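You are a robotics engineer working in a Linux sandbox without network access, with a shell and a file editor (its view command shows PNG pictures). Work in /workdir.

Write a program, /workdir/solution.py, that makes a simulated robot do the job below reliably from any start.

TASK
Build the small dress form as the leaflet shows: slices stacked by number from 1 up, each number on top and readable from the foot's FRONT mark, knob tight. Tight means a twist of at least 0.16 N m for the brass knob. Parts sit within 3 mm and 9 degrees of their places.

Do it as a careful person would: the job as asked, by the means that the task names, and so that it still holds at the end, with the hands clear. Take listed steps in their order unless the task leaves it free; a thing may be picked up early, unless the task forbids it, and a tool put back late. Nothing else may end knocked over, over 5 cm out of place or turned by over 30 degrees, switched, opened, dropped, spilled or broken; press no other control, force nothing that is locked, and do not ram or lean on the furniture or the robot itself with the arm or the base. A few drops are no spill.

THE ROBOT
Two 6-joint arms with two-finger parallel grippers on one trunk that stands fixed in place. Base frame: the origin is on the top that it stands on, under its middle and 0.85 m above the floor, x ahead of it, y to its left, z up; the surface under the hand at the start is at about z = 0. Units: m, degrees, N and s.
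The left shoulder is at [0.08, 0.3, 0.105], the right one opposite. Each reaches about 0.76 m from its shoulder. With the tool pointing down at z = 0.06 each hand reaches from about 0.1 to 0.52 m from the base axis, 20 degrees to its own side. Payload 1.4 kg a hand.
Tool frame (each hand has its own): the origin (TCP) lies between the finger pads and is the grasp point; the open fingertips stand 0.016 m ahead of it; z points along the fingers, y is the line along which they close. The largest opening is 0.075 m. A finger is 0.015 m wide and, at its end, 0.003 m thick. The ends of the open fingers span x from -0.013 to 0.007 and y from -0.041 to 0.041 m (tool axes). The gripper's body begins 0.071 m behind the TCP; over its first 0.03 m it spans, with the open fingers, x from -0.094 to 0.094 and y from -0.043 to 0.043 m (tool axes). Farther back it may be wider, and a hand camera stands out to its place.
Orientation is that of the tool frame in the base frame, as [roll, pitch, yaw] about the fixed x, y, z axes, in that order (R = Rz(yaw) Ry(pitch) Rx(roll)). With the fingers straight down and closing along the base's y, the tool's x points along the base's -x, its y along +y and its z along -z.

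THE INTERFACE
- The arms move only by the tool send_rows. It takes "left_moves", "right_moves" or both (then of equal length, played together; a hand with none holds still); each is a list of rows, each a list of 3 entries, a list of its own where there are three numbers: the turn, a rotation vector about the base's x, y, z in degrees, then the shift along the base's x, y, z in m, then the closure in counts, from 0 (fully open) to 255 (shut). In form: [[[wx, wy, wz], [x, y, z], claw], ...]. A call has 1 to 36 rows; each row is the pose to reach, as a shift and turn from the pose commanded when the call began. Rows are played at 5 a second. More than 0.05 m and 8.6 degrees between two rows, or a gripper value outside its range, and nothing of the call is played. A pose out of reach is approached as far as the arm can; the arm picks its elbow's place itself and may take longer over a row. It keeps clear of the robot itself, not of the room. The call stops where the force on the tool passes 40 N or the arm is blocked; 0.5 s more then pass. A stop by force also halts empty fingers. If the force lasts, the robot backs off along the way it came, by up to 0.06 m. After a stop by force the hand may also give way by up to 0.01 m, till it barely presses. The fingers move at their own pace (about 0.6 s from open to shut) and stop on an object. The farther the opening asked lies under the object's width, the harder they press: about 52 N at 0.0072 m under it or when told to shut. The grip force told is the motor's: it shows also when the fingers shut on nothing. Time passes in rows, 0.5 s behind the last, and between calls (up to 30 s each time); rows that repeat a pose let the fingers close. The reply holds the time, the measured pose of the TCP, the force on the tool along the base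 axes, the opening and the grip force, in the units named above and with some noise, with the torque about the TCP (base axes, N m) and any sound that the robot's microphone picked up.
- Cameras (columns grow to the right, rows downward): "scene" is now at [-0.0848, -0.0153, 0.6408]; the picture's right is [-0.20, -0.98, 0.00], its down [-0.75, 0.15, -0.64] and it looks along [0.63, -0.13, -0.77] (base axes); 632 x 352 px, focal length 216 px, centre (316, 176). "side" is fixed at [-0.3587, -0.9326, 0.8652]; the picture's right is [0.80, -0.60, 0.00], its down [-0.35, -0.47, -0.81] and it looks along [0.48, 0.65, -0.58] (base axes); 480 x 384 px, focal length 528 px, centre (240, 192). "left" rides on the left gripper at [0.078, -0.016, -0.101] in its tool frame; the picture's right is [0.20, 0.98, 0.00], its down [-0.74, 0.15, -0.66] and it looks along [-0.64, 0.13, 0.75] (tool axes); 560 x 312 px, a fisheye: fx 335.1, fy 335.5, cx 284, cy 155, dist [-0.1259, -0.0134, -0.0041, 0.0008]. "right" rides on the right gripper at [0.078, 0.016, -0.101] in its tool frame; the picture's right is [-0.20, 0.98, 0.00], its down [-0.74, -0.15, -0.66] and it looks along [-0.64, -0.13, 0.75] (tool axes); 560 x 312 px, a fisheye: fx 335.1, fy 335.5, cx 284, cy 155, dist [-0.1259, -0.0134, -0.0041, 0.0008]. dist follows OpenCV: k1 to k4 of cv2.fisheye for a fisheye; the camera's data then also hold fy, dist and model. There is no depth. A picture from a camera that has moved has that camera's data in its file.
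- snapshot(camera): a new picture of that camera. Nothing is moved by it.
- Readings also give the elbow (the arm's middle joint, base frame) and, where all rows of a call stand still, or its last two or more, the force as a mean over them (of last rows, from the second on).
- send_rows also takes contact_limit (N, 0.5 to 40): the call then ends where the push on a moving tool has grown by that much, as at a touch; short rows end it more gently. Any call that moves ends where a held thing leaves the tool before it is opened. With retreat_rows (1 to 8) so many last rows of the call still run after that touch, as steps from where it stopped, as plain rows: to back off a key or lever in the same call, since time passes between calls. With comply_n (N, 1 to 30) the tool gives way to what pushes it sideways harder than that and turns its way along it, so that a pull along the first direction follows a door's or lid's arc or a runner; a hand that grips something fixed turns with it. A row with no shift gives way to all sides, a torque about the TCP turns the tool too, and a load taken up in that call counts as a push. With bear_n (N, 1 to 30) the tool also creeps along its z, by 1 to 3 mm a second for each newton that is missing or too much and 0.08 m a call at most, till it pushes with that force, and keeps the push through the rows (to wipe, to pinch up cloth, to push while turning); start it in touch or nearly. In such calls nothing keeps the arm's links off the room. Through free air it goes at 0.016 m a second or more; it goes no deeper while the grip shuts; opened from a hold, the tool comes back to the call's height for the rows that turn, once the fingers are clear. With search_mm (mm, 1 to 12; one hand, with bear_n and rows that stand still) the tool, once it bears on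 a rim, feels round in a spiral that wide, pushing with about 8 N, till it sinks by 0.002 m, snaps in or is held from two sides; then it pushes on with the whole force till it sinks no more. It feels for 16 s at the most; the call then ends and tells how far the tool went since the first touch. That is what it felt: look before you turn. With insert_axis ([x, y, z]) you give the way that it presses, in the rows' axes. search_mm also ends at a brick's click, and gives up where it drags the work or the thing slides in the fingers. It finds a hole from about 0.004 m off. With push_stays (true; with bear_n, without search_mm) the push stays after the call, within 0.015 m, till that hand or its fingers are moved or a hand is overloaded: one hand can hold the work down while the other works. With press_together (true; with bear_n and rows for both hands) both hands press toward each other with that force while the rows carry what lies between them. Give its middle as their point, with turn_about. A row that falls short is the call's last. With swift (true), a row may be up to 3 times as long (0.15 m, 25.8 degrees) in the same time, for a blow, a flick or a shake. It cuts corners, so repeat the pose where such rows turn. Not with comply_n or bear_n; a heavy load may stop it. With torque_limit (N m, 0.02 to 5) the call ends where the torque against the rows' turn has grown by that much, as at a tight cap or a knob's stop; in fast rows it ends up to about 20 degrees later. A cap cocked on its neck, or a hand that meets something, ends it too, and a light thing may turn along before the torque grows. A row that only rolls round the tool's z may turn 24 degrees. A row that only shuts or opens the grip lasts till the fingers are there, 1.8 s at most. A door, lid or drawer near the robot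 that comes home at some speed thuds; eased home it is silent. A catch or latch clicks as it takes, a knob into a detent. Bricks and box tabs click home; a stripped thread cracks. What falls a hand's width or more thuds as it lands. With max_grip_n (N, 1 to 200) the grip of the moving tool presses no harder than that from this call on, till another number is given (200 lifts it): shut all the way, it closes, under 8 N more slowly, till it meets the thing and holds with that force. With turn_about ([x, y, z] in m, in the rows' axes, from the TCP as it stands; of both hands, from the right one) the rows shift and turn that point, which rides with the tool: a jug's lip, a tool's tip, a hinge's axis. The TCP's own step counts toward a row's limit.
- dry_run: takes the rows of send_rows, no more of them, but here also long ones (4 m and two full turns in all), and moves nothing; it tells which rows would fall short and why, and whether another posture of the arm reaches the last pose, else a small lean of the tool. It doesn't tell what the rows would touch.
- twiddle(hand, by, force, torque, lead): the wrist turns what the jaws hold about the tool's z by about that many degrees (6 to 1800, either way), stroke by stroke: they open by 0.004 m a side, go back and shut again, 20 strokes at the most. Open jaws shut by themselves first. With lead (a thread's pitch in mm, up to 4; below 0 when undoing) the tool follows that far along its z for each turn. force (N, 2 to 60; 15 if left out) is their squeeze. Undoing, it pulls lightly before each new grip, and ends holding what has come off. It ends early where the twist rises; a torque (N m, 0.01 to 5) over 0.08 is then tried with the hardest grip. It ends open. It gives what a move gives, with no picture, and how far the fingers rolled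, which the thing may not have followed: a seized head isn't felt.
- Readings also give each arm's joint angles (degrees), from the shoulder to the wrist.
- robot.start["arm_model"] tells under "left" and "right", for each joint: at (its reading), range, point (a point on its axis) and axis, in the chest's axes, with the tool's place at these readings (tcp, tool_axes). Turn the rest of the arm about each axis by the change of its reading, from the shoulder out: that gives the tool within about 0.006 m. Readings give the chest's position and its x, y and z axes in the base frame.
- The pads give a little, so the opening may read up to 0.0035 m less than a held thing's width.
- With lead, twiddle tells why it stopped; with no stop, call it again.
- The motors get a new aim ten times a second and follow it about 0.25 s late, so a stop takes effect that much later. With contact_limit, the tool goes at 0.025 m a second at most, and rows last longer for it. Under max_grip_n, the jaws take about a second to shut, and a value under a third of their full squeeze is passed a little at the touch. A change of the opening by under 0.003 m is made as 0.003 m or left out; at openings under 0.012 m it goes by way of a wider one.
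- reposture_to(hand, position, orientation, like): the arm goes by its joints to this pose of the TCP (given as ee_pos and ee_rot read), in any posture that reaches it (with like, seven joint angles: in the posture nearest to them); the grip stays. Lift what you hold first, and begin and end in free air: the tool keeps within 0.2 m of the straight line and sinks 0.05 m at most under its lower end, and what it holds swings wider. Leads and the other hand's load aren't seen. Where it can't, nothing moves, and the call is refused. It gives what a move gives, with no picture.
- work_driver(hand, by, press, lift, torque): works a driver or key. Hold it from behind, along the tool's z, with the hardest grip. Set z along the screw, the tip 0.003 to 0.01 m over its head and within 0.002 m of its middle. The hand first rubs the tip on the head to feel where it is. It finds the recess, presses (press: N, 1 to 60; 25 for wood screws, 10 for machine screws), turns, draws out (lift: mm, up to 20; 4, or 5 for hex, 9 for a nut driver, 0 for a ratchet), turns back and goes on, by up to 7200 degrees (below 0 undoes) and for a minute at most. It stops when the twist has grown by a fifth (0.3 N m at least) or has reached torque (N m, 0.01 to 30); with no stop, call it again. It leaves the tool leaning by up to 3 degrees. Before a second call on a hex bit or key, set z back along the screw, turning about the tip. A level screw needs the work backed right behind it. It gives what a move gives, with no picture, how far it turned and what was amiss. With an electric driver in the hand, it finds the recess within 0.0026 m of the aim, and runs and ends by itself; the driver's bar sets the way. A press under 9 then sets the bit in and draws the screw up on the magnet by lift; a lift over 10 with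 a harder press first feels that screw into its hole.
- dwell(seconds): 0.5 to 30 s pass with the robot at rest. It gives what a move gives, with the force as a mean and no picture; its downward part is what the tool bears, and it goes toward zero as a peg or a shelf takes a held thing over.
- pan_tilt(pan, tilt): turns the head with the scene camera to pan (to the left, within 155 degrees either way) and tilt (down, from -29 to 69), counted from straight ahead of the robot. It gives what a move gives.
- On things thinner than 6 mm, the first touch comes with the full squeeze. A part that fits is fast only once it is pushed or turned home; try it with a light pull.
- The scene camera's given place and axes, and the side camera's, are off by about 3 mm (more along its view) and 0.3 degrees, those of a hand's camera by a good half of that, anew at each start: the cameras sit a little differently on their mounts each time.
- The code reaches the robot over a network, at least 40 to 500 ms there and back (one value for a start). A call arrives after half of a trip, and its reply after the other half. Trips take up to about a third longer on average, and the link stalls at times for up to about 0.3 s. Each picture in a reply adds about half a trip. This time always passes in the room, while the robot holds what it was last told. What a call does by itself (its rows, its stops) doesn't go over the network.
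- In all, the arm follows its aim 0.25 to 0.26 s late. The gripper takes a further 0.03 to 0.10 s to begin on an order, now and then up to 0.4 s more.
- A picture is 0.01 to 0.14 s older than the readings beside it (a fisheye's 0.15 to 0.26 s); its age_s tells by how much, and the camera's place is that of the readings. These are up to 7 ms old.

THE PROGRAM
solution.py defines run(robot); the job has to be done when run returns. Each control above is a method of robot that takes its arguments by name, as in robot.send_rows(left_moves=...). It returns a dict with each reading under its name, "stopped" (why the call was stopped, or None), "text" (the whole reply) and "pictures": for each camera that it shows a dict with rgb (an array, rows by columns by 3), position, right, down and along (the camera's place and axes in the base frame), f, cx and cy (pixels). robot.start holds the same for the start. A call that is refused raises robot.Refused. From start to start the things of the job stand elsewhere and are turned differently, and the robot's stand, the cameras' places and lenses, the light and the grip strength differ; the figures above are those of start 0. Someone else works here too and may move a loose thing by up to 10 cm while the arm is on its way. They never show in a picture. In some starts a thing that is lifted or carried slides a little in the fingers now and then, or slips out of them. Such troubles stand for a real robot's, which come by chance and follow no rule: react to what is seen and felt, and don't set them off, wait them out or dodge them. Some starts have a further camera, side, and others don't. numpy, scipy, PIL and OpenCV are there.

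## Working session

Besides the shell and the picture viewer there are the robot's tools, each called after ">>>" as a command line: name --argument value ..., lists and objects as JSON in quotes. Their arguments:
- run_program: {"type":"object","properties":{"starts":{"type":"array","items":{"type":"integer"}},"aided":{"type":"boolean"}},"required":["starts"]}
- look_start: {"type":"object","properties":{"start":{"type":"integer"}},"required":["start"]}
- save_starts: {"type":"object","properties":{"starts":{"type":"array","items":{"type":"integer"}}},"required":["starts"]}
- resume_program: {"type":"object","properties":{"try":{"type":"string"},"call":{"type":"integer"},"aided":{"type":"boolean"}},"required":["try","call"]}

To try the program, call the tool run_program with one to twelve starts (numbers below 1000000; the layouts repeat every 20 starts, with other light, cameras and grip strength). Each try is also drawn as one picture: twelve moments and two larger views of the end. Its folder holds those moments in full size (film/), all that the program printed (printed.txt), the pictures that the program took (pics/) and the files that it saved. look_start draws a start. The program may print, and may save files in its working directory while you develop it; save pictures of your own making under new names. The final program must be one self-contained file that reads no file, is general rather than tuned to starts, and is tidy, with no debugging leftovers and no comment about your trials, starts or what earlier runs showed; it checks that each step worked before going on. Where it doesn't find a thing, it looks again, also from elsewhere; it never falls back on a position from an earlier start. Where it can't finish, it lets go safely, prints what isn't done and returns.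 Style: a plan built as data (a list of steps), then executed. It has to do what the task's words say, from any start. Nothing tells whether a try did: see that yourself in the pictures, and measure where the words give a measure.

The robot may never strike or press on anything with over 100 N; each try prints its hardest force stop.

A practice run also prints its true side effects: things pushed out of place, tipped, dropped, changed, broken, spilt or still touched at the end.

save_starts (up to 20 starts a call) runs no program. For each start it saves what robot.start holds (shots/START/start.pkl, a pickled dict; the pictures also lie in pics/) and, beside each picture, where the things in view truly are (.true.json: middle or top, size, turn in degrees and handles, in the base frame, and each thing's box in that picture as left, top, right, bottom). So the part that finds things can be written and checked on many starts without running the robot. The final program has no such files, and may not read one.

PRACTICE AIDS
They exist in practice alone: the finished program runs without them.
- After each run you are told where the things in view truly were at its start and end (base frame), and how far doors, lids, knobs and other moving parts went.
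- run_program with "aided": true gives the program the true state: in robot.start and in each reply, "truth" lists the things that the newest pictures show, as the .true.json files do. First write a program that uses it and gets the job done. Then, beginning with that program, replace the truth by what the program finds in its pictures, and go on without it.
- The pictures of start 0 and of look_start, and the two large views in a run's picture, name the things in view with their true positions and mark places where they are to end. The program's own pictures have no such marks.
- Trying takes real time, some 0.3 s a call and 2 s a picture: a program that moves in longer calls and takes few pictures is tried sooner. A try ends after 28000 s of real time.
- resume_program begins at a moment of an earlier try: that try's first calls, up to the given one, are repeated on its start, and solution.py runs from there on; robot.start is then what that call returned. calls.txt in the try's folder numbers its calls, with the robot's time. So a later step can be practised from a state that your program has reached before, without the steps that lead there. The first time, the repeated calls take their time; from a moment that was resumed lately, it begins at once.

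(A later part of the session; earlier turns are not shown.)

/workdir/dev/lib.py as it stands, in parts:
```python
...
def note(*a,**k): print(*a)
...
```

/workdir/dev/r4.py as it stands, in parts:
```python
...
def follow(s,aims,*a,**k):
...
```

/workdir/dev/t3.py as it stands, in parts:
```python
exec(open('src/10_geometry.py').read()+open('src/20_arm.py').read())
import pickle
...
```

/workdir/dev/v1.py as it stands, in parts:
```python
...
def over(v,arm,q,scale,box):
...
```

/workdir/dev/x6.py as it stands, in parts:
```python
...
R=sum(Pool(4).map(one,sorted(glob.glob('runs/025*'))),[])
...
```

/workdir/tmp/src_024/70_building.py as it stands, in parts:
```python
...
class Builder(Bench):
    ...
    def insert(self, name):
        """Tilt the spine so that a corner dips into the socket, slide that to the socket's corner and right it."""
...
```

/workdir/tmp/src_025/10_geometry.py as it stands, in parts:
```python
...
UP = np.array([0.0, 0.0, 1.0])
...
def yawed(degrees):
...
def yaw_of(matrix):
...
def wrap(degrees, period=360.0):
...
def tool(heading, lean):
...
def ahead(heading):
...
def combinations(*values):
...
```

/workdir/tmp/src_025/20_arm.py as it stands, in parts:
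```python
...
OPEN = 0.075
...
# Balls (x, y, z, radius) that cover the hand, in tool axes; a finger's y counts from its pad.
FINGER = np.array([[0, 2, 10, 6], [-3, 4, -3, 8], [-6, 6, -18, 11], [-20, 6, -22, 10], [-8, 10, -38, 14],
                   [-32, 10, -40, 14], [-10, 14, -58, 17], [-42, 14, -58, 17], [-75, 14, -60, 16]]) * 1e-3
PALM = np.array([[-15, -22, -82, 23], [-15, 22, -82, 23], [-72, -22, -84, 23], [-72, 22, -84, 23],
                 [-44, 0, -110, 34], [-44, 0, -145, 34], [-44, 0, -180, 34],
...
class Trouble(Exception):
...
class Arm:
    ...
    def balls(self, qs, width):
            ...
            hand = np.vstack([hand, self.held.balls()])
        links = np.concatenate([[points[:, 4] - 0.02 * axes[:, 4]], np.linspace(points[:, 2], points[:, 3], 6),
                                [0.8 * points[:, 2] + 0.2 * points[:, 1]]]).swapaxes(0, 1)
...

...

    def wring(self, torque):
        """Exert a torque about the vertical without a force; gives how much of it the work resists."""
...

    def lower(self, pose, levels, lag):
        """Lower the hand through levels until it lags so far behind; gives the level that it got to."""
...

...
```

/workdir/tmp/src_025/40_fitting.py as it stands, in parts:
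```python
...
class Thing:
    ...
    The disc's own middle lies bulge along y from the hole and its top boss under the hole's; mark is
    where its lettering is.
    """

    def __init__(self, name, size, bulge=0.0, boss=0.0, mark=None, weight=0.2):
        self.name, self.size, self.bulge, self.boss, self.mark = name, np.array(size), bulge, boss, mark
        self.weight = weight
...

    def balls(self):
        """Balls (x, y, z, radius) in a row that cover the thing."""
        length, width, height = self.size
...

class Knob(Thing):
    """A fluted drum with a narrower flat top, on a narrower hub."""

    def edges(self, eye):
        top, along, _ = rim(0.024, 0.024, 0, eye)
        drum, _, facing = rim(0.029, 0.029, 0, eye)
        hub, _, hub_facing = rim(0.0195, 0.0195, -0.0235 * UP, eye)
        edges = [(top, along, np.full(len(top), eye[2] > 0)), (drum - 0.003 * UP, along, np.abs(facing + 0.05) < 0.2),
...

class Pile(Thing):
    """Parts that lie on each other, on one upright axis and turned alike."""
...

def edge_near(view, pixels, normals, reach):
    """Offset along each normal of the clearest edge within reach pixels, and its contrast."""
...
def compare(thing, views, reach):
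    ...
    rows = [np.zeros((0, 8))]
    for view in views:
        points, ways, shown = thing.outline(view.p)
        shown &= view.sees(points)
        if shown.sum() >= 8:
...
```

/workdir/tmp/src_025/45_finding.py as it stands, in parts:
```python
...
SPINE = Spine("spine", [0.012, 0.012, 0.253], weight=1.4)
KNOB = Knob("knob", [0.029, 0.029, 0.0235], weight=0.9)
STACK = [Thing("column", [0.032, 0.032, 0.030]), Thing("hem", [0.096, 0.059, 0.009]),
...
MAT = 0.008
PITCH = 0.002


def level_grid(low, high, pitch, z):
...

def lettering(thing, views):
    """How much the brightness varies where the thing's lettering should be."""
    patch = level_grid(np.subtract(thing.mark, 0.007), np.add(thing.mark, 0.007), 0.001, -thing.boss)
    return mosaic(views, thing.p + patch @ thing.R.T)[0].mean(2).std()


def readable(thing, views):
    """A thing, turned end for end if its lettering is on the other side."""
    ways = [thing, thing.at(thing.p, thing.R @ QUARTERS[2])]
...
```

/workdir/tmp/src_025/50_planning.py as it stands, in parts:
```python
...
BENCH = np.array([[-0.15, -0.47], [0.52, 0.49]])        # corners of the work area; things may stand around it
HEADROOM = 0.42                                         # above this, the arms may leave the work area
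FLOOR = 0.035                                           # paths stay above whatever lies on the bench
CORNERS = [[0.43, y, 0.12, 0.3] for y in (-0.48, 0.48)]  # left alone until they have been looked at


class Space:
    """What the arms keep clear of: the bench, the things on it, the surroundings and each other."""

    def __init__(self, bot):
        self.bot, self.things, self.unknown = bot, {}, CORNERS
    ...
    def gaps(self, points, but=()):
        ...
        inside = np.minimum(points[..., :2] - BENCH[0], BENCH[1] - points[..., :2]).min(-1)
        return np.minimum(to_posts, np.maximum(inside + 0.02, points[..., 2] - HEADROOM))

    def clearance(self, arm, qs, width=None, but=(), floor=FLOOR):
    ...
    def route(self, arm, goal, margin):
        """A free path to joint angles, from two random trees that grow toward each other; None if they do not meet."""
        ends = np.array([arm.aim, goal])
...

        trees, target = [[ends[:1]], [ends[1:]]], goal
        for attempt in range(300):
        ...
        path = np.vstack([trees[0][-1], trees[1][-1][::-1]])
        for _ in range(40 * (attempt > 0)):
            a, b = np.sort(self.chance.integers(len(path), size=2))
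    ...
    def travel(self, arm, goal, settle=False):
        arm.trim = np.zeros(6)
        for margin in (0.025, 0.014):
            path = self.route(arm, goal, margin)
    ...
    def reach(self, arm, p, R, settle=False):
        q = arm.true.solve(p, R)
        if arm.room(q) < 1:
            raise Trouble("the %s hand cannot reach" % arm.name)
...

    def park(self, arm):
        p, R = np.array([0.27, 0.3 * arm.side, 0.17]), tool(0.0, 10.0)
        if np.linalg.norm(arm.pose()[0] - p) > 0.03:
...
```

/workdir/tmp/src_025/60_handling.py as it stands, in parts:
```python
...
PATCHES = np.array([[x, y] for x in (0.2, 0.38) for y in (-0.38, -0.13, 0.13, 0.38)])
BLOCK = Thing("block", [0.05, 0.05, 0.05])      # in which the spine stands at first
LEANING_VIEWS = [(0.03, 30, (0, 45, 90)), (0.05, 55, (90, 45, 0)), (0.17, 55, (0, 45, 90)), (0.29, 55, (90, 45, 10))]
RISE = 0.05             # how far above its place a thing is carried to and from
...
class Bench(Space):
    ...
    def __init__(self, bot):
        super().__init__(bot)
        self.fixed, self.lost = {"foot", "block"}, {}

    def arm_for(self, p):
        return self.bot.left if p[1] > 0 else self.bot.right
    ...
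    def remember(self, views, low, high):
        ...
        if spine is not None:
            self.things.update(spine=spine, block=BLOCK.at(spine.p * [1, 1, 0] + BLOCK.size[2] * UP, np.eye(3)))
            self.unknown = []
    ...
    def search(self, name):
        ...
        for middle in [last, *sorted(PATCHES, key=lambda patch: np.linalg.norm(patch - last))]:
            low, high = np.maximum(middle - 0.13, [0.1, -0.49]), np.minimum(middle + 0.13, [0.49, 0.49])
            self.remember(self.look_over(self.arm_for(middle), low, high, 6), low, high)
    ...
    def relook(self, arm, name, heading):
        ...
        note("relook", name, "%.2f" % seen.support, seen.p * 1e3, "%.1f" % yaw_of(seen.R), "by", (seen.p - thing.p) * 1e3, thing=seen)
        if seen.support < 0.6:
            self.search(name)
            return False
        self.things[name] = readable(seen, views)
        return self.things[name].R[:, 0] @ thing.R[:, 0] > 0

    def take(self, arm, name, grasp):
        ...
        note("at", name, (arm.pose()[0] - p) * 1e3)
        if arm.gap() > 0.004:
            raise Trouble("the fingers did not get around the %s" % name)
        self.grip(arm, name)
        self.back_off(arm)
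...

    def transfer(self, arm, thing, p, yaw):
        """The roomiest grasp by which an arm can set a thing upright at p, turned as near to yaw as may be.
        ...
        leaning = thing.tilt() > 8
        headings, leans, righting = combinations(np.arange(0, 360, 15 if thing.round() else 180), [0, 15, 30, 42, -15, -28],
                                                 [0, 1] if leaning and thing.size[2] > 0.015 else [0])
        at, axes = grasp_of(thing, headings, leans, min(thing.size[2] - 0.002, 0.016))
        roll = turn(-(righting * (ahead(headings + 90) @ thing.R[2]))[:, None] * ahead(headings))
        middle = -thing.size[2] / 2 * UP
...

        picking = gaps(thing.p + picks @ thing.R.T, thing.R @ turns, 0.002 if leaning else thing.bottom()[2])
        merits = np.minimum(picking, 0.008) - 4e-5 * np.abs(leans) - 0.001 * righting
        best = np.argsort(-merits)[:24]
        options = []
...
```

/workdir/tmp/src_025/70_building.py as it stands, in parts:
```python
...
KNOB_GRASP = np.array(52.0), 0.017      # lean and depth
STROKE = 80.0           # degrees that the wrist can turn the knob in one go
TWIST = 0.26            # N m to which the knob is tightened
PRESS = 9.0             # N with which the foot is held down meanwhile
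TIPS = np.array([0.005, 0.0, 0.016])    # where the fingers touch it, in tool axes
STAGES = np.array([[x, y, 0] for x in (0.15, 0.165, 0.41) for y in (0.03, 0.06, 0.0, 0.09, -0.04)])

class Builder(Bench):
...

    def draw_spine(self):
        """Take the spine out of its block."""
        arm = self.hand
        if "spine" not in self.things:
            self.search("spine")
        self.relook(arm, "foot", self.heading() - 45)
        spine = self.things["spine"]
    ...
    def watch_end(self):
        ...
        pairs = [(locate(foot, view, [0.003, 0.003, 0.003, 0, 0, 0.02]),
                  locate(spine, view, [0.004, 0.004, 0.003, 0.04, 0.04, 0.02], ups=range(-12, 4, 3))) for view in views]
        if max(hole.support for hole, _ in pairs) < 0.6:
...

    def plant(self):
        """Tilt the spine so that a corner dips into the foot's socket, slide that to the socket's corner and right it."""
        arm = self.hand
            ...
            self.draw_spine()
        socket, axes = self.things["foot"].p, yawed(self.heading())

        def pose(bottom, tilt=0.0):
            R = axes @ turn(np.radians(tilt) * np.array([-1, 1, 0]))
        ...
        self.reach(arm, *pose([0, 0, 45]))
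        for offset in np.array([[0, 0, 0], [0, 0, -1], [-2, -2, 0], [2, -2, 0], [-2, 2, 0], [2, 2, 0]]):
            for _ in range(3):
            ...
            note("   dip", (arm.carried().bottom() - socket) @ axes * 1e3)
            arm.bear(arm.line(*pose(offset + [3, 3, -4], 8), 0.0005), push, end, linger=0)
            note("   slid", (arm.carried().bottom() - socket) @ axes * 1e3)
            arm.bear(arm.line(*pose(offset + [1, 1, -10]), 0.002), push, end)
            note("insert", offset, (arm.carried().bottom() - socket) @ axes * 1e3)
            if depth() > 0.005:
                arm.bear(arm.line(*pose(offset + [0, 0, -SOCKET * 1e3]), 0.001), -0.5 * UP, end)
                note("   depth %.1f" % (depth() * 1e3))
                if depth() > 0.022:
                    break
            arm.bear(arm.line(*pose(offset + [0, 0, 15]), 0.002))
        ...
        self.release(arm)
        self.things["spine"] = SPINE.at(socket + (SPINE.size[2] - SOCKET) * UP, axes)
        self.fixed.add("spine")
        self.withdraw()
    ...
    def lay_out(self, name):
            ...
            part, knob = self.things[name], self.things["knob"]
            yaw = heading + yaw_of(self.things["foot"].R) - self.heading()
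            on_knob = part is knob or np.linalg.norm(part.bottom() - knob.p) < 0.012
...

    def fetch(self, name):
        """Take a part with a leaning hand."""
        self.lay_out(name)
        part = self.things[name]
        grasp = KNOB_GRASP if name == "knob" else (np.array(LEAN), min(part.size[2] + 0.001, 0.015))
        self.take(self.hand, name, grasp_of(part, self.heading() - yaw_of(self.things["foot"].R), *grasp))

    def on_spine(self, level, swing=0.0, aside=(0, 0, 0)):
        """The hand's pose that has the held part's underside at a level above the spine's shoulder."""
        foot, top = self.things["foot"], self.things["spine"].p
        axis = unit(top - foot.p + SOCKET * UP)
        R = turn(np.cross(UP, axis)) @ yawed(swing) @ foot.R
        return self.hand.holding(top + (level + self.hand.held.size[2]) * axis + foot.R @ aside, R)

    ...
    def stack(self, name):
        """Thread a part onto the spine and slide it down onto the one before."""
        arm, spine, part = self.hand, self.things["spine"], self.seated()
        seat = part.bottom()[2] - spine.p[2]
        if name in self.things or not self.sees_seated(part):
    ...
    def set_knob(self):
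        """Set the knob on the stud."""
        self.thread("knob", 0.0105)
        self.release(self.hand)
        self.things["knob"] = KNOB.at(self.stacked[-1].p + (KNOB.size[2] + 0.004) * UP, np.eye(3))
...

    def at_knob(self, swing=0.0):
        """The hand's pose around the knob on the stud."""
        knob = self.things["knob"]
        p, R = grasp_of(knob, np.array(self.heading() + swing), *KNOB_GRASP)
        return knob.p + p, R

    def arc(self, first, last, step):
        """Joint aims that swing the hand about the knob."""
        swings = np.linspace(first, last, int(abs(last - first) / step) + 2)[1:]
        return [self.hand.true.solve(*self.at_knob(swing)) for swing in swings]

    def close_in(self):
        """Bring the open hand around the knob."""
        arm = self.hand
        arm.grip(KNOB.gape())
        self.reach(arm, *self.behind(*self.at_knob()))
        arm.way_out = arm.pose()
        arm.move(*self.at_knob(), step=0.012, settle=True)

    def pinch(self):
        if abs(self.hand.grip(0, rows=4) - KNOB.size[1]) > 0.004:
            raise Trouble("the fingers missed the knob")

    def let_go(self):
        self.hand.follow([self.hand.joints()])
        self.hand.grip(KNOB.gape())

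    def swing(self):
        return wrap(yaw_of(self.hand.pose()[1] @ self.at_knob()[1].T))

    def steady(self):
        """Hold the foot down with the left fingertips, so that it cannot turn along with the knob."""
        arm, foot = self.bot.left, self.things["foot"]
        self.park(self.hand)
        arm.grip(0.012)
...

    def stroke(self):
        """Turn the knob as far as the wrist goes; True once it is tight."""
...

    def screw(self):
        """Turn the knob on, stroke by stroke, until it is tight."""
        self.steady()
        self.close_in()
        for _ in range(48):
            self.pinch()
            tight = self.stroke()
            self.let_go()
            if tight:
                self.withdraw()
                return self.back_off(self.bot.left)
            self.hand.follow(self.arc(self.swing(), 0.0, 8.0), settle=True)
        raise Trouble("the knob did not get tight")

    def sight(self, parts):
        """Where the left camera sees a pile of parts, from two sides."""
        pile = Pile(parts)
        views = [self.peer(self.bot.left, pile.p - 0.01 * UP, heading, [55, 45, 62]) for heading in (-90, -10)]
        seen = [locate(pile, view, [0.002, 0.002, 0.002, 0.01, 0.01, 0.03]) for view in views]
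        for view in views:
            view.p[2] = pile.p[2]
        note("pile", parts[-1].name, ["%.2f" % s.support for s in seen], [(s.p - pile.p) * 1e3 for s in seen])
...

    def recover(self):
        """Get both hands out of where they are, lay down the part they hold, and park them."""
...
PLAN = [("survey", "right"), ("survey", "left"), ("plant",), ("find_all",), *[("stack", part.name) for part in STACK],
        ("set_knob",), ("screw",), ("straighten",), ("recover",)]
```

```bash
cd /workdir; cat > tmp/ed1.py <<'E'
import re
def sub(f,a,b):
    s=open('src/'+f).read(); assert s.count(a)==1,(f,a,s.count(a)); open('src/'+f,'w').write(s.replace(a,b))
def cut(f,a,b,new=''):
    s=open('src/'+f).read(); i=s.index(a); j=s.index(b,i); open('src/'+f,'w').write(s[:i]+new+s[j:])
E
cat > tmp/ed2.py <<'E'
from ed1 import *
f='20_arm.py'
cut(f,'FINGER = np','PALM = np','''FINGER = np.array([[1, 2, 10, 6], [-5, 2, 9, 6], [-1, 4, -3, 8], [-14, 4, -3, 8], [-4, 7, -19, 11], [-25, 7, -20, 11],
                   [-7, 11, -38, 14], [-38, 10, -40, 14], [-10, 14, -58, 17], [-42, 14, -58, 17], [-75, 14, -60, 16]]) * 1e-3
''')
sub(f,'[[points[:, 4] - 0.02 * axes[:, 4]], np.linspace','[[points[:, 4] + 0.025 * self.side * axes[:, 4]], np.linspace')
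cut(f,'    def wring(','    def lower(')
f='40_fitting.py'
cut(f,'class Pile(','def edge_near(')
sub(f,'''narrower hub."""

''','''narrower hub."""

    def period(self):
        return 1.0

''')
sub(f,'''    where its lettering is.
    """
''','''    where its lettering is.
    """

    face_down = False
''')
f='45_finding.py'
cut(f,'def lettering(','def readable(','''def lettering(thing, views):
    """How much fine detail there is where the thing's lettering should be."""
    patch = level_grid(np.subtract(thing.mark, 0.008), np.add(thing.mark, 0.008), 0.001, -thing.boss)
    grey = mosaic(views, thing.p + patch @ thing.R.T)[0].mean(2)
    return (grey - cv2.blur(grey, (7, 7))).std()


''')
f='50_planning.py'
cut(f,'BENCH = ','HEADROOM','''BENCH = np.array([[-0.15, -0.56], [0.54, 0.51]])        # corners of the work area; things may stand around it
''')
sub(f,'''have been looked at
''','''have been looked at

# Boxes (lower and upper corner) around the fixtures at the work area's right edge: a bin, and a
# press with its bed, anvil and ram.
FIXTURES = np.array([[[-0.2, -0.7, -1], [0.17, -0.465, 0.1]], [[0.3, -0.7, -1], [0.6, -0.47, 0.027]],
                     [[0.325, -0.7, -1], [0.6, -0.478, 0.046]], [[0.35, -0.7, -1], [0.6, -0.512, 0.2]]])
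''')
sub(f,'''        return np.minimum(to_posts, np.maximum(inside + 0.02, points[..., 2] - HEADROOM))
''','''        outside = np.maximum(FIXTURES[:, 0] - points[..., None, :], points[..., None, :] - FIXTURES[:, 1])
        to_fixtures = (np.linalg.norm(np.maximum(outside, 0), axis=-1) + np.minimum(outside.max(-1), 0)).min(-1)
        return np.min([to_posts, to_fixtures, np.maximum(inside, points[..., 2] - HEADROOM)], 0)
''')
cut(f,'        """A free path to joint','        ends = ','''        """A free path to joint angles: the lowest plain one, else from two random trees that grow toward each other."""
''')
sub(f,'''        trees, target = ''','''        p, R = arm.true.forward(ends)
        for rise in (0, 0.03, 0.06, 0.1):
            stops = np.vstack([ends[0], arm.true.solve(p + rise * UP, R, ends), goal]) if rise else ends
            if arm.room(stops).min() > 0:
                legs = [toward(a, b) for a, b in zip(stops, stops[1:])]
                if all(arrived for _, arrived in legs):
                    return np.vstack([qs for qs, _ in legs])
        trees, target = ''')
sub(f,"range(40 * (attempt > 0))","range(40)")
sub(f,'''        arm.trim = np.zeros(6)
''','''        if arm.room(goal) < 1:
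            raise Trouble("the %s hand cannot reach" % arm.name)
        arm.trim = np.zeros(6)
''')
cut(f,'        q = arm.true.solve(p, R)\n        if arm.room','\n    def park','        self.travel(arm, arm.true.solve(p, R), settle)\n')
E
cd tmp && cp ed1.py ../ed1.py && cd .. && python - <<'E'
exec(open('tmp/ed2.py').read())
E
mv ed1.py dev/ed1.py; python dev/x6.py | cut -c1-400; sed -i 's/box(.37,.41,-.447,-.407,.05)//' dev/w7.py; SRC=tmp/src_025 python dev/w7.py "[box(.372,.408,-.445,-.409,.048),box(.325,.42,-.58,-.478,.046),box(.3,.55,-.59,-.47,.027),box(.35,.55,-.55,-.512,.17)]" "(26,32,122,171,173,996)" >/dev/null
```

```text
305 30
down [[0.004, 0.007, 0.01], [0.009, 0.01, 0.015]]
up [[0.003, 0.004, 0.008, 0.018, 0.019], [0.041, 0.126, 0.245, 0.445, 0.533]]
[('137', 907, 'slice 10', [np.float32(0.012176536), np.float32(0.04123774)]), ('138', 333, 'slice 2', [np.float32(0.0048303884), np.float32(0.116278894)]), ('138', 295, 'slice 1', [np.float32(0.007973322), np.float32(0.12533708)]), ('137', 322, 'slice 1', [np.float32(0.005251793), np.float32(0.12568629)]), ('134', 275, 'slice 1', [np.float32(0.012010296), np.float32(0.13039084)]), ('121', 292, 'sl
[('137', 907, 'slice 10', [np.float32(0.012176536), np.float32(0.04123774)]), ('137', 868, 'slice 10', [np.float32(0.019409548), np.float32(0.143436)]), ('131', 317, 'slice 1', [np.float32(0.015910957), np.float32(0.14647643)]), ('134', 425, 'slice 3', [np.float32(0.01770823), np.float32(0.16907011)]), ('131', 853, 'slice 11', [np.float32(0.017876606), np.float32(0.18260397)]), ('131', 447, 'slice
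[[0.009999999776482582, 0.3799999952316284], [0.009999999776482582, 0.3700000047683716], [0.009999999776482582, 0.44999998807907104], [0.009999999776482582, 0.3700000047683716], [0.019999999552965164, 0.41999998688697815], [0.009999999776482582, 0.38999998569488525], [0.029999999329447746, 0.38999998569488525], [0.009999999776482582, 0.46000000834465027], [0.009999999776482582, 0.4000000059604645]
```

View /workdir/tmp/m0.png

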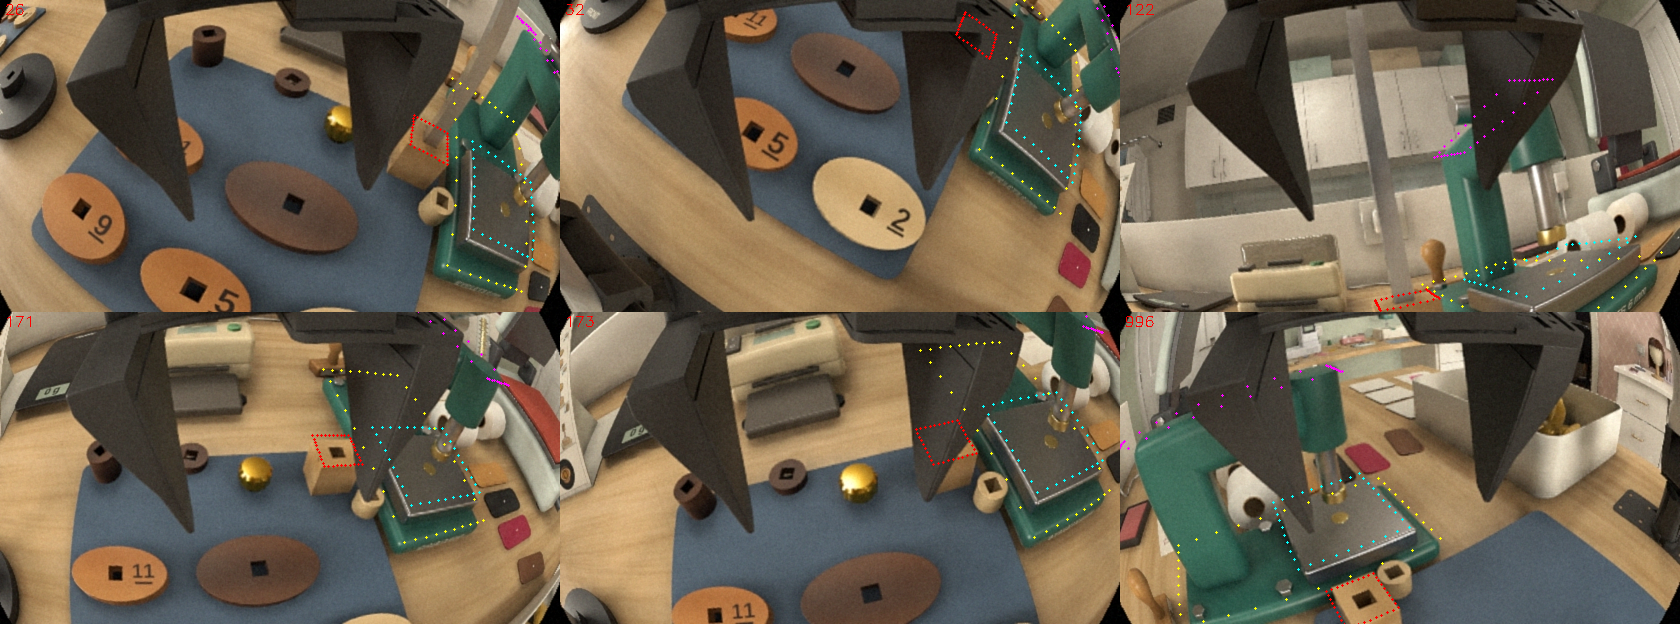

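```bash
cd /workdir; cat > tmp/ed3.py <<'E'
import sys; sys.path.insert(0,'dev')
from ed1 import *
f='50_planning.py'
sub(f,'[0.6, -0.47, 0.027]','[0.6, -0.47, 0.023]'); sub(f,'[0.6, -0.478, 0.046]','[0.6, -0.477, 0.043]')
f='40_fitting.py'
sub(f,'''class Knob(Thing):''','''class Block(Thing):
    """A square block."""

    def balls(self):
        corners = self.middle() + QUARTERS @ (self.size * [1, 1, 0] / 3) @ self.R.T
        return np.c_[np.vstack([self.middle(), corners]), self.size[0] * np.array([0.5, 0.2, 0.2, 0.2, 0.2])]


class Knob(Thing):''')
f='45_finding.py'
sub(f,'''KNOB = Knob(''','''BLOCK = Block("block", [0.036, 0.036, 0.048])       # in which the spine stands at first
KNOB = Knob(''')
sub(f,'''PITCH = 0.002
''','''PITCH = 0.002
BLANK = 0.04        # less fine detail than this is no lettering
''')
f='60_handling.py'
sub(f,'''BLOCK = Thing("block", [0.05, 0.05, 0.05])      # in which the spine stands at first
''','')
sub(f,"BLOCK.size[2] * UP, np.eye(3)))","BLOCK.size[2] * UP, yawed(yaw_of(spine.R))))")
sub(f,'''        self.fixed, self.lost = {"foot", "block"}, {}
''','''        self.fixed, self.lost = {"foot", "block"}, {}
        self.blocked = []       # tool poses at which the fingers did not get around a thing
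''')
sub(f,"np.maximum(middle - 0.13, [0.1, -0.49]), np.minimum(middle + 0.13, [0.49, 0.49])","np.maximum(middle - 0.13, [0.06, -0.54]), np.minimum(middle + 0.13, [0.55, 0.53])")
sub(f,'''        if seen.support < 0.6:
            self.search(name)
            return False
        self.things[name] = readable(seen, views)
        return self.things[name].R[:, 0] @ thing.R[:, 0] > 0
''','''        if seen.support < 0.56:
            self.search(name)
            return False
        upright = readable(seen, views)
        seen.face_down = upright.face_down = bool(seen.mark) and lettering(upright, views) < BLANK
        self.things[name] = seen if seen.face_down else upright
        return self.things[name].R[:, 0] @ thing.R[:, 0] > 0
''')
sub(f,'''        if arm.gap() > 0.004:
''','''        if arm.gap() > 0.004:
            self.blocked.append((p, R))
''')
sub(f,'''        headings, leans, righting = combinations(np.arange(0, 360, 15 if thing.round() else 180), [0, 15, 30, 42, -15, -28],
                                                 [0, 1] if leaning and thing.size[2] > 0.015 else [0])
        at, axes = grasp_of(thing, headings, leans, min(thing.size[2] - 0.002, 0.016))
''','''        tall = thing.size[2] > 0.015
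        headings, leans, depths, righting = combinations(
            np.arange(0, 360, 10 if thing.round() else 180), [0, 15, 25, 33, 42, -15, -28],
            [0.016, 0.011, 0.007] if tall else [thing.size[2] - 0.002], [0, 1] if leaning and tall else [0])
        at, axes = grasp_of(thing, headings, leans, depths)
''')
sub(f,'''        picking = gaps(thing.p + picks @ thing.R.T, thing.R @ turns, 0.002 if leaning else thing.bottom()[2])
        merits = np.minimum(picking, 0.008) - 4e-5 * np.abs(leans) - 0.001 * righting
''','''        poses = thing.p + picks @ thing.R.T, thing.R @ turns
        picking = gaps(*poses, 0.002 if leaning else thing.bottom()[2])
        merits = np.minimum(picking, 0.008) - 4e-5 * np.abs(leans) - 0.001 * righting - 0.3 * (depths.max() - depths)
        for where, how_turned in self.blocked:
            merits -= 0.006 * (np.linalg.norm(poses[0] - where, axis=1) + 0.03 * np.linalg.norm(poses[1] - how_turned, axis=(1, 2)) < 0.01)
''')
f='70_building.py'
cut(f,'STROKE = ','PRESS = ','''STROKE = 80.0           # degrees that the wrist can turn the knob in one go
SEATED = 0.1            # N m by which the twist grows when the knob meets the cap
TIGHT = 0.22            # N m to which it is then tightened
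''')
sub(f,'''STAGES = ''','''DIPS = np.array([[-1.5, -1.5, 0], [-3, -3, -1], [0, 0, -1], [1, -3, 0], [-3, 1, 0], [2, 2, 0]])     # mm, tried in turn
STAGES = ''')
sub(f,"ups=range(-12, 4, 3)","ups=range(-15, 16, 3)")
sub(f,"for offset in np.array([[0, 0, 0], [0, 0, -1], [-2, -2, 0], [2, -2, 0], [-2, 2, 0], [2, 2, 0]]):","for offset in DIPS:")
sub(f,'''            arm.bear(arm.line(*pose(offset + [3, 3, -4], 8), 0.0005), push, end, linger=0)''','''            arm.bear(arm.line(*pose(offset + [4, 4, -4], 8), 0.0005), push, end, linger=0)''')
sub(f,'''pose(offset + [1, 1, -10]), 0.002)''','''pose(offset + [2, 2, -10]), 0.002)''')
sub(f,'''pose(offset + [0, 0, -SOCKET * 1e3]), 0.001)''','''pose(offset + [1, 1, -SOCKET * 1e3]), 0.001)''')
sub(f,'''                if depth() > 0.022:
''','''                if depth() > 0.02 and self.sees_planted(planted):
''')
sub(f,'''        socket, axes = self.things["foot"].p, yawed(self.heading())
''','''        socket, axes = self.things["foot"].p, yawed(self.heading())
        planted = SPINE.at(socket + (SPINE.size[2] - SOCKET) * UP, axes)
''')
sub(f,'''        self.things["spine"] = SPINE.at(socket + (SPINE.size[2] - SOCKET) * UP, axes)
''','''        self.things["spine"] = planted
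''')
sub(f,'''    def plant(self):
''','''    def sees_planted(self, spine):
        """Whether the top of the held spine is as low as it is when the spine stands on the socket's floor."""
        view = self.peer(self.bot.left, spine.p, -30, [55, 62])
        self.park(self.bot.left)
        seen = locate(spine.topmost(), view, [0.003, 0.003, 0.003, 0.02, 0.02, 0.03], ups=range(-6, 34, 3))
        note("planted", "%.2f" % seen.support, (seen.p - spine.p) * 1e3, thing=seen)
        return seen.p[2] - spine.p[2] < SOCKET / 2

    def plant(self):
''')
sub('40_fitting.py','''    def balls(self):
        return np.c_[self.p + np.linspace(STUD''','''    def topmost(self):
        """A copy of which little more than the stud shows."""
        top = self.at(self.p, self.R)
        top.bare = 0.03
        return top

    def balls(self):
        return np.c_[self.p + np.linspace(STUD''')
sub(f,'''        arm = self.hand
        if "foot" not in self.things:''','''        arm = self.hand
        if "spine" in self.fixed:
            return
        if "foot" not in self.things:''')
sub(f,'''    def draw_spine(self):''','''    def grasp_heading(self, part):
        """The way in a part's own axes in which the hand points when it threads it; round parts leave it the roomier side."""
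        return self.heading() - yaw_of(self.things["foot"].R) - 15 * part.round()

    def draw_spine(self):''')
sub(f,'''yaw = heading + yaw_of(self.things["foot"].R) - self.heading()''','yaw = heading - self.grasp_heading(part)')
cut(f,'    def fetch(','    def on_spine(','''    def fetch(self, name):
        """Take a part with a leaning hand, its number on top."""
        for _ in range(4):
            self.lay_out(name)
            part = self.things[name]
            grasp = KNOB_GRASP if name == "knob" else (np.array(LEAN), min(part.size[2] + 0.001, 0.015))
            self.take(self.hand, name, grasp_of(part, self.grasp_heading(part), *grasp))
            if not part.face_down:
                return
            self.turn_over(self.hand)
        raise Trouble("the %s lies on its face" % name)

''')
sub('60_handling.py','''    def transfer(self''','''    def turn_over(self, arm):
        """Tip a slice that a leaning hand holds well past upright, low over a free place, and let it fall on over."""
        x, y, heading = combinations(np.arange(0.18, 0.42, 0.03), np.arange(-0.36, 0.2, 0.03), np.arange(0, 360, 15))
        p, R = np.c_[x, y, 0 * x + 0.07], tool(heading, -63.0 + 0 * x)
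        landing = p * [1, 1, 0] + 0.025 * ahead(heading)
        room = np.minimum(self.gaps(landing + MAT * UP) - arm.held.size[0] / 2, 0.04)
        options = np.flatnonzero(room > min(room.max() - 0.01, 0.015))
        gaps = np.min([self.room_at(arm, p[options] + rise * UP, R[options], width=OPEN, floor=-1)[1] for rise in (0, RISE)], 0)
        best = options[np.argmax(np.minimum(gaps, 0.03) + 0.3 * room[options] - 0.02 * np.linalg.norm(landing[options] - PATCHES[5].tolist().__add__([0]), axis=1))]
        note("turn over", p[best], heading[best], room[best], gaps.max())
        self.reach(arm, p[best] + RISE * UP, R[best])
        arm.way_out = arm.pose()
        arm.move(p[best], R[best], step=0.01)
        name = self.release(arm).name
        self.lost[name] = landing[best]
        self.back_off(arm)
        self.search(name)

    def transfer(self'''.replace(" - 0.02 * np.linalg.norm(landing[options] - PATCHES[5].tolist().__add__([0]), axis=1)",""))
sub(f,'''        for view in views:
            view.p[2] = spine.p[2]
        miss =''','''        if max(top.support for top in tops) < 0.6:
            raise Trouble("the spine is not where it should stand")
        for view in views:
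            view.p[2] = spine.p[2]
        miss =''')
sub(f,'''        arm, spine, part = self.hand, self.things["spine"], self.seated()
''','''        if name in self.fixed:
            return
        arm, spine, part = self.hand, self.things["spine"], self.seated()
''')
sub(f,'''        self.thread("knob", 0.0105)
''','''        if "knob" in self.fixed:
            return
        self.thread("knob", 0.0105)
''')
cut(f,'    def at_knob(','    def steady(','''    def at_knob(self, swing=0.0):
        """The hand's pose around the knob on the stud."""
        knob = self.things["knob"]
        p, R = grasp_of(knob, np.array(self.heading() + swing), *KNOB_GRASP)
        return knob.p + p, R

    def swing(self):
        return wrap(yaw_of(self.hand.pose()[1] @ self.at_knob()[1].T))

    def swing_to(self, last, step, **options):
        """Swing the hand about the knob, step degrees a row."""
        first = self.swing()
        swings = np.linspace(first, last, int(abs(last - first) / step) + 2)[1:]
        aims = np.array([self.hand.true.solve(*self.at_knob(swing)) for swing in swings])
        if self.hand.room(aims).min() < 0:
            raise Trouble("the right hand cannot reach")
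        self.hand.follow(aims, **options)

    def resists(self, last, step, torque):
        """Turn the knob; gives whether its twist grew by a torque before the hand got to a swing."""
        if abs(self.hand.grip(0, rows=4) - KNOB.size[1]) > 0.004:
            raise Trouble("the fingers missed the knob")
        resisted = False
        try:
            self.swing_to(last, step, torque_limit=torque)
        except Trouble:
            resisted = "torque" in str(self.bot.reading["stopped"])
            if not resisted:
                raise
        note("   turned to %.1f" % self.swing(), resisted, self.bot.reading["right_moment"], self.bot.reading["right_force"])
        self.hand.grip(KNOB.gape())
        return resisted

''')
cut(f,'    def stroke(','    def recover(','''    def screw(self):
        """Turn the knob on, stroke by stroke, until it meets the cap; then tighten it slowly."""
        arm, misses = self.hand, 0
        self.steady()
        arm.grip(KNOB.gape())
        self.reach(arm, *self.behind(*self.at_knob(-STROKE / 2)))
        arm.move(*self.at_knob(-STROKE / 2), step=0.012)
        arm.way_out = self.behind(*self.at_knob(-STROKE / 2))
        for _ in range(48):
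            self.swing_to(0.0, 8.0)
            if self.resists(-STROKE, 3.5, SEATED):
                self.press()
                self.swing_to(-25.0, 8.0, settle=True)
                if self.resists(-40.0, 0.5, TIGHT):
                    return
                misses += 1
                if misses > 3:
                    break
        raise Trouble("the knob did not get tight")

''')
sub(f,'''("screw",), ("straighten",), ("recover",)]''','''("screw",), ("recover",)]''')
E
python tmp/ed3.py; grep -h "^#[0-9]* miss" runs/025_start1{2[0256],3[1458]}/out.txt | awk '{for(i=1;i<=NF;i++) if($i ~ /^[01]\.[0-9][0-9]$/ && $(i+1) ~ /^[01]\.[0-9][0-9]$/ && $(i+2) ~ /^[01]\.[0-9][0-9]$/ && $(i+3) ~ /^\[/){m=$(i+1)>$(i+2)?$(i+1):$(i+2); print m}}' | sort -n | head -5 | tr '\n' ' '
```

```text
0.61 0.63 0.63 0.63 0.63 
```

```bash
cd /workdir; wc -l src/*.py dev/fake.py dev/e21.py dev/harness.py; cat dev/build.sh; cat src/10_geometry.py
```

```text
  114 src/10_geometry.py
  312 src/20_arm.py
  107 src/30_calibration.py
  224 src/40_fitting.py
  131 src/45_finding.py
  141 src/50_planning.py
  238 src/60_handling.py
  389 src/70_building.py
   47 dev/fake.py
   69 dev/e21.py
   73 dev/harness.py
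 1845 total
#!/bin/sh
# build.sh [run call]
cd /workdir
{ cat src/*.py dev/harness.py; if [ -n "$1" ]; then echo "RESUME = ('$1', $2)"; else echo "RESUME = None"; fi; cat dev/${3:-e17}.py; } > solution.py
python -m pyflakes solution.py 2>/dev/null; python -c "import ast;ast.parse(open('solution.py').read())"
import copy

import cv2
import numpy as np
from scipy import sparse
from scipy.sparse.csgraph import connected_components
from scipy.spatial.transform import Rotation

UP = np.array([0.0, 0.0, 1.0])


# ---------------------------------------------------------------- geometry

def skew(v):
    """Cross-product matrices of one or many vectors."""
    k = np.zeros(np.shape(v)[:-1] + (3, 3))
    k[..., 0, 1], k[..., 0, 2], k[..., 1, 2] = -v[..., 2], v[..., 1], -v[..., 0]
    return k - np.swapaxes(k, -1, -2)


def turn(vector):
    """Rotation matrices of one or many rotation vectors in radians."""
    return Rotation.from_rotvec(vector).as_matrix()


def rotvec(matrix):
    return Rotation.from_matrix(matrix).as_rotvec()


def yawed(degrees):
    return turn(np.radians(degrees)[..., None] * UP)


def yaw_of(matrix):
    return np.degrees(np.arctan2(matrix[..., 1, 0], matrix[..., 0, 0]))


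def wrap(degrees, period=360.0):
    return (degrees + period / 2) % period - period / 2


def tool(heading, lean):
    """Tool axes for fingers that lean from straight down toward a heading and close level."""
    return yawed(heading) @ turn(np.radians(lean)[..., None] * [0, -1, 0]) @ np.diag([-1.0, 1.0, -1.0])


def ahead(heading):
    return yawed(heading)[..., 0]


def combinations(*values):
    """One flat array for each list of values, together running through all their combinations."""
    return [a.ravel().astype(float) for a in np.meshgrid(*values, indexing="ij")]


def unit(v):
    return v / np.linalg.norm(v, axis=-1, keepdims=True)


class View:
    """A picture with its lens and the camera's place (p) and axes (columns of R)."""

    def __init__(self, picture):
        self.rgb = picture["rgb"]
        self.p = np.array(picture["position"], float)
        axes = np.array([picture["right"], picture["down"], picture["along"]]).T
        self.R = Rotation.from_matrix(axes).as_matrix()
        self.f = np.array([picture["f"], picture.get("fy", picture["f"])])
        self.centre = np.array([picture["cx"], picture["cy"]])
        self.dist = np.array(picture["dist"]) if picture.get("model") == "fisheye" else None
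        self.free = np.ones(self.rgb.shape[:2], np.uint8)

    def sample(self, pixels):
        """Colours at a two-dimensional array of pixel places."""
        return cv2.remap(self.rgb, pixels.astype(np.float32), None, cv2.INTER_LINEAR).astype(np.float32)

    def hide(self, corners):
        """Mask what lies behind a convex body."""
        outline = cv2.convexHull(self.project(np.linspace(corners[:, None], corners[None], 5).reshape(-1, 3)).astype(np.int32))
        cv2.fillConvexPoly(self.free, outline, 0)
        cv2.polylines(self.free, [outline], True, 0, 9)

    def sees(self, points):
        """Which points lie in the picture and are not masked."""
        column, row = np.moveaxis(np.round(self.project(points)).astype(int), -1, 0)
        height, width = self.free.shape
        inside = (column > 3) & (column < width - 4) & (row > 3) & (row < height - 4)
        return inside & (self.free[row * inside, column * inside] > 0)

    def quality(self, points):
        """From 0 to 1, how steeply and closely points are seen."""
        way = self.p - points
        return self.sees(points) * unit(way)[..., 2] ** 3 * np.minimum(1, 0.2 / np.linalg.norm(way, axis=-1))

    def bend(self, angle):
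        if self.dist is None:
            return np.tan(np.minimum(angle, 1.5))
        return angle * np.polyval(np.r_[self.dist[::-1], 1.0], angle * angle)

    def project(self, points):
        local = (points - self.p) @ self.R
        side = np.maximum(np.hypot(local[..., 0], local[..., 1]), 1e-12)
        angle = np.minimum(np.arctan2(side, local[..., 2]), 1.35)
        return local[..., :2] * (self.bend(angle) / side)[..., None] * self.f + self.centre

    def rays(self, pixels):
        """Unit rays through pixels, in the camera's own axes."""
        flat = (pixels - self.centre) / self.f
        radius = np.maximum(np.hypot(flat[..., 0], flat[..., 1]), 1e-12)
        angles = np.linspace(0, 1.35, 2000)
        angle = np.interp(radius, self.bend(angles), angles)
        return np.concatenate([flat * (np.sin(angle) / radius)[..., None], np.cos(angle)[..., None]], -1)
```

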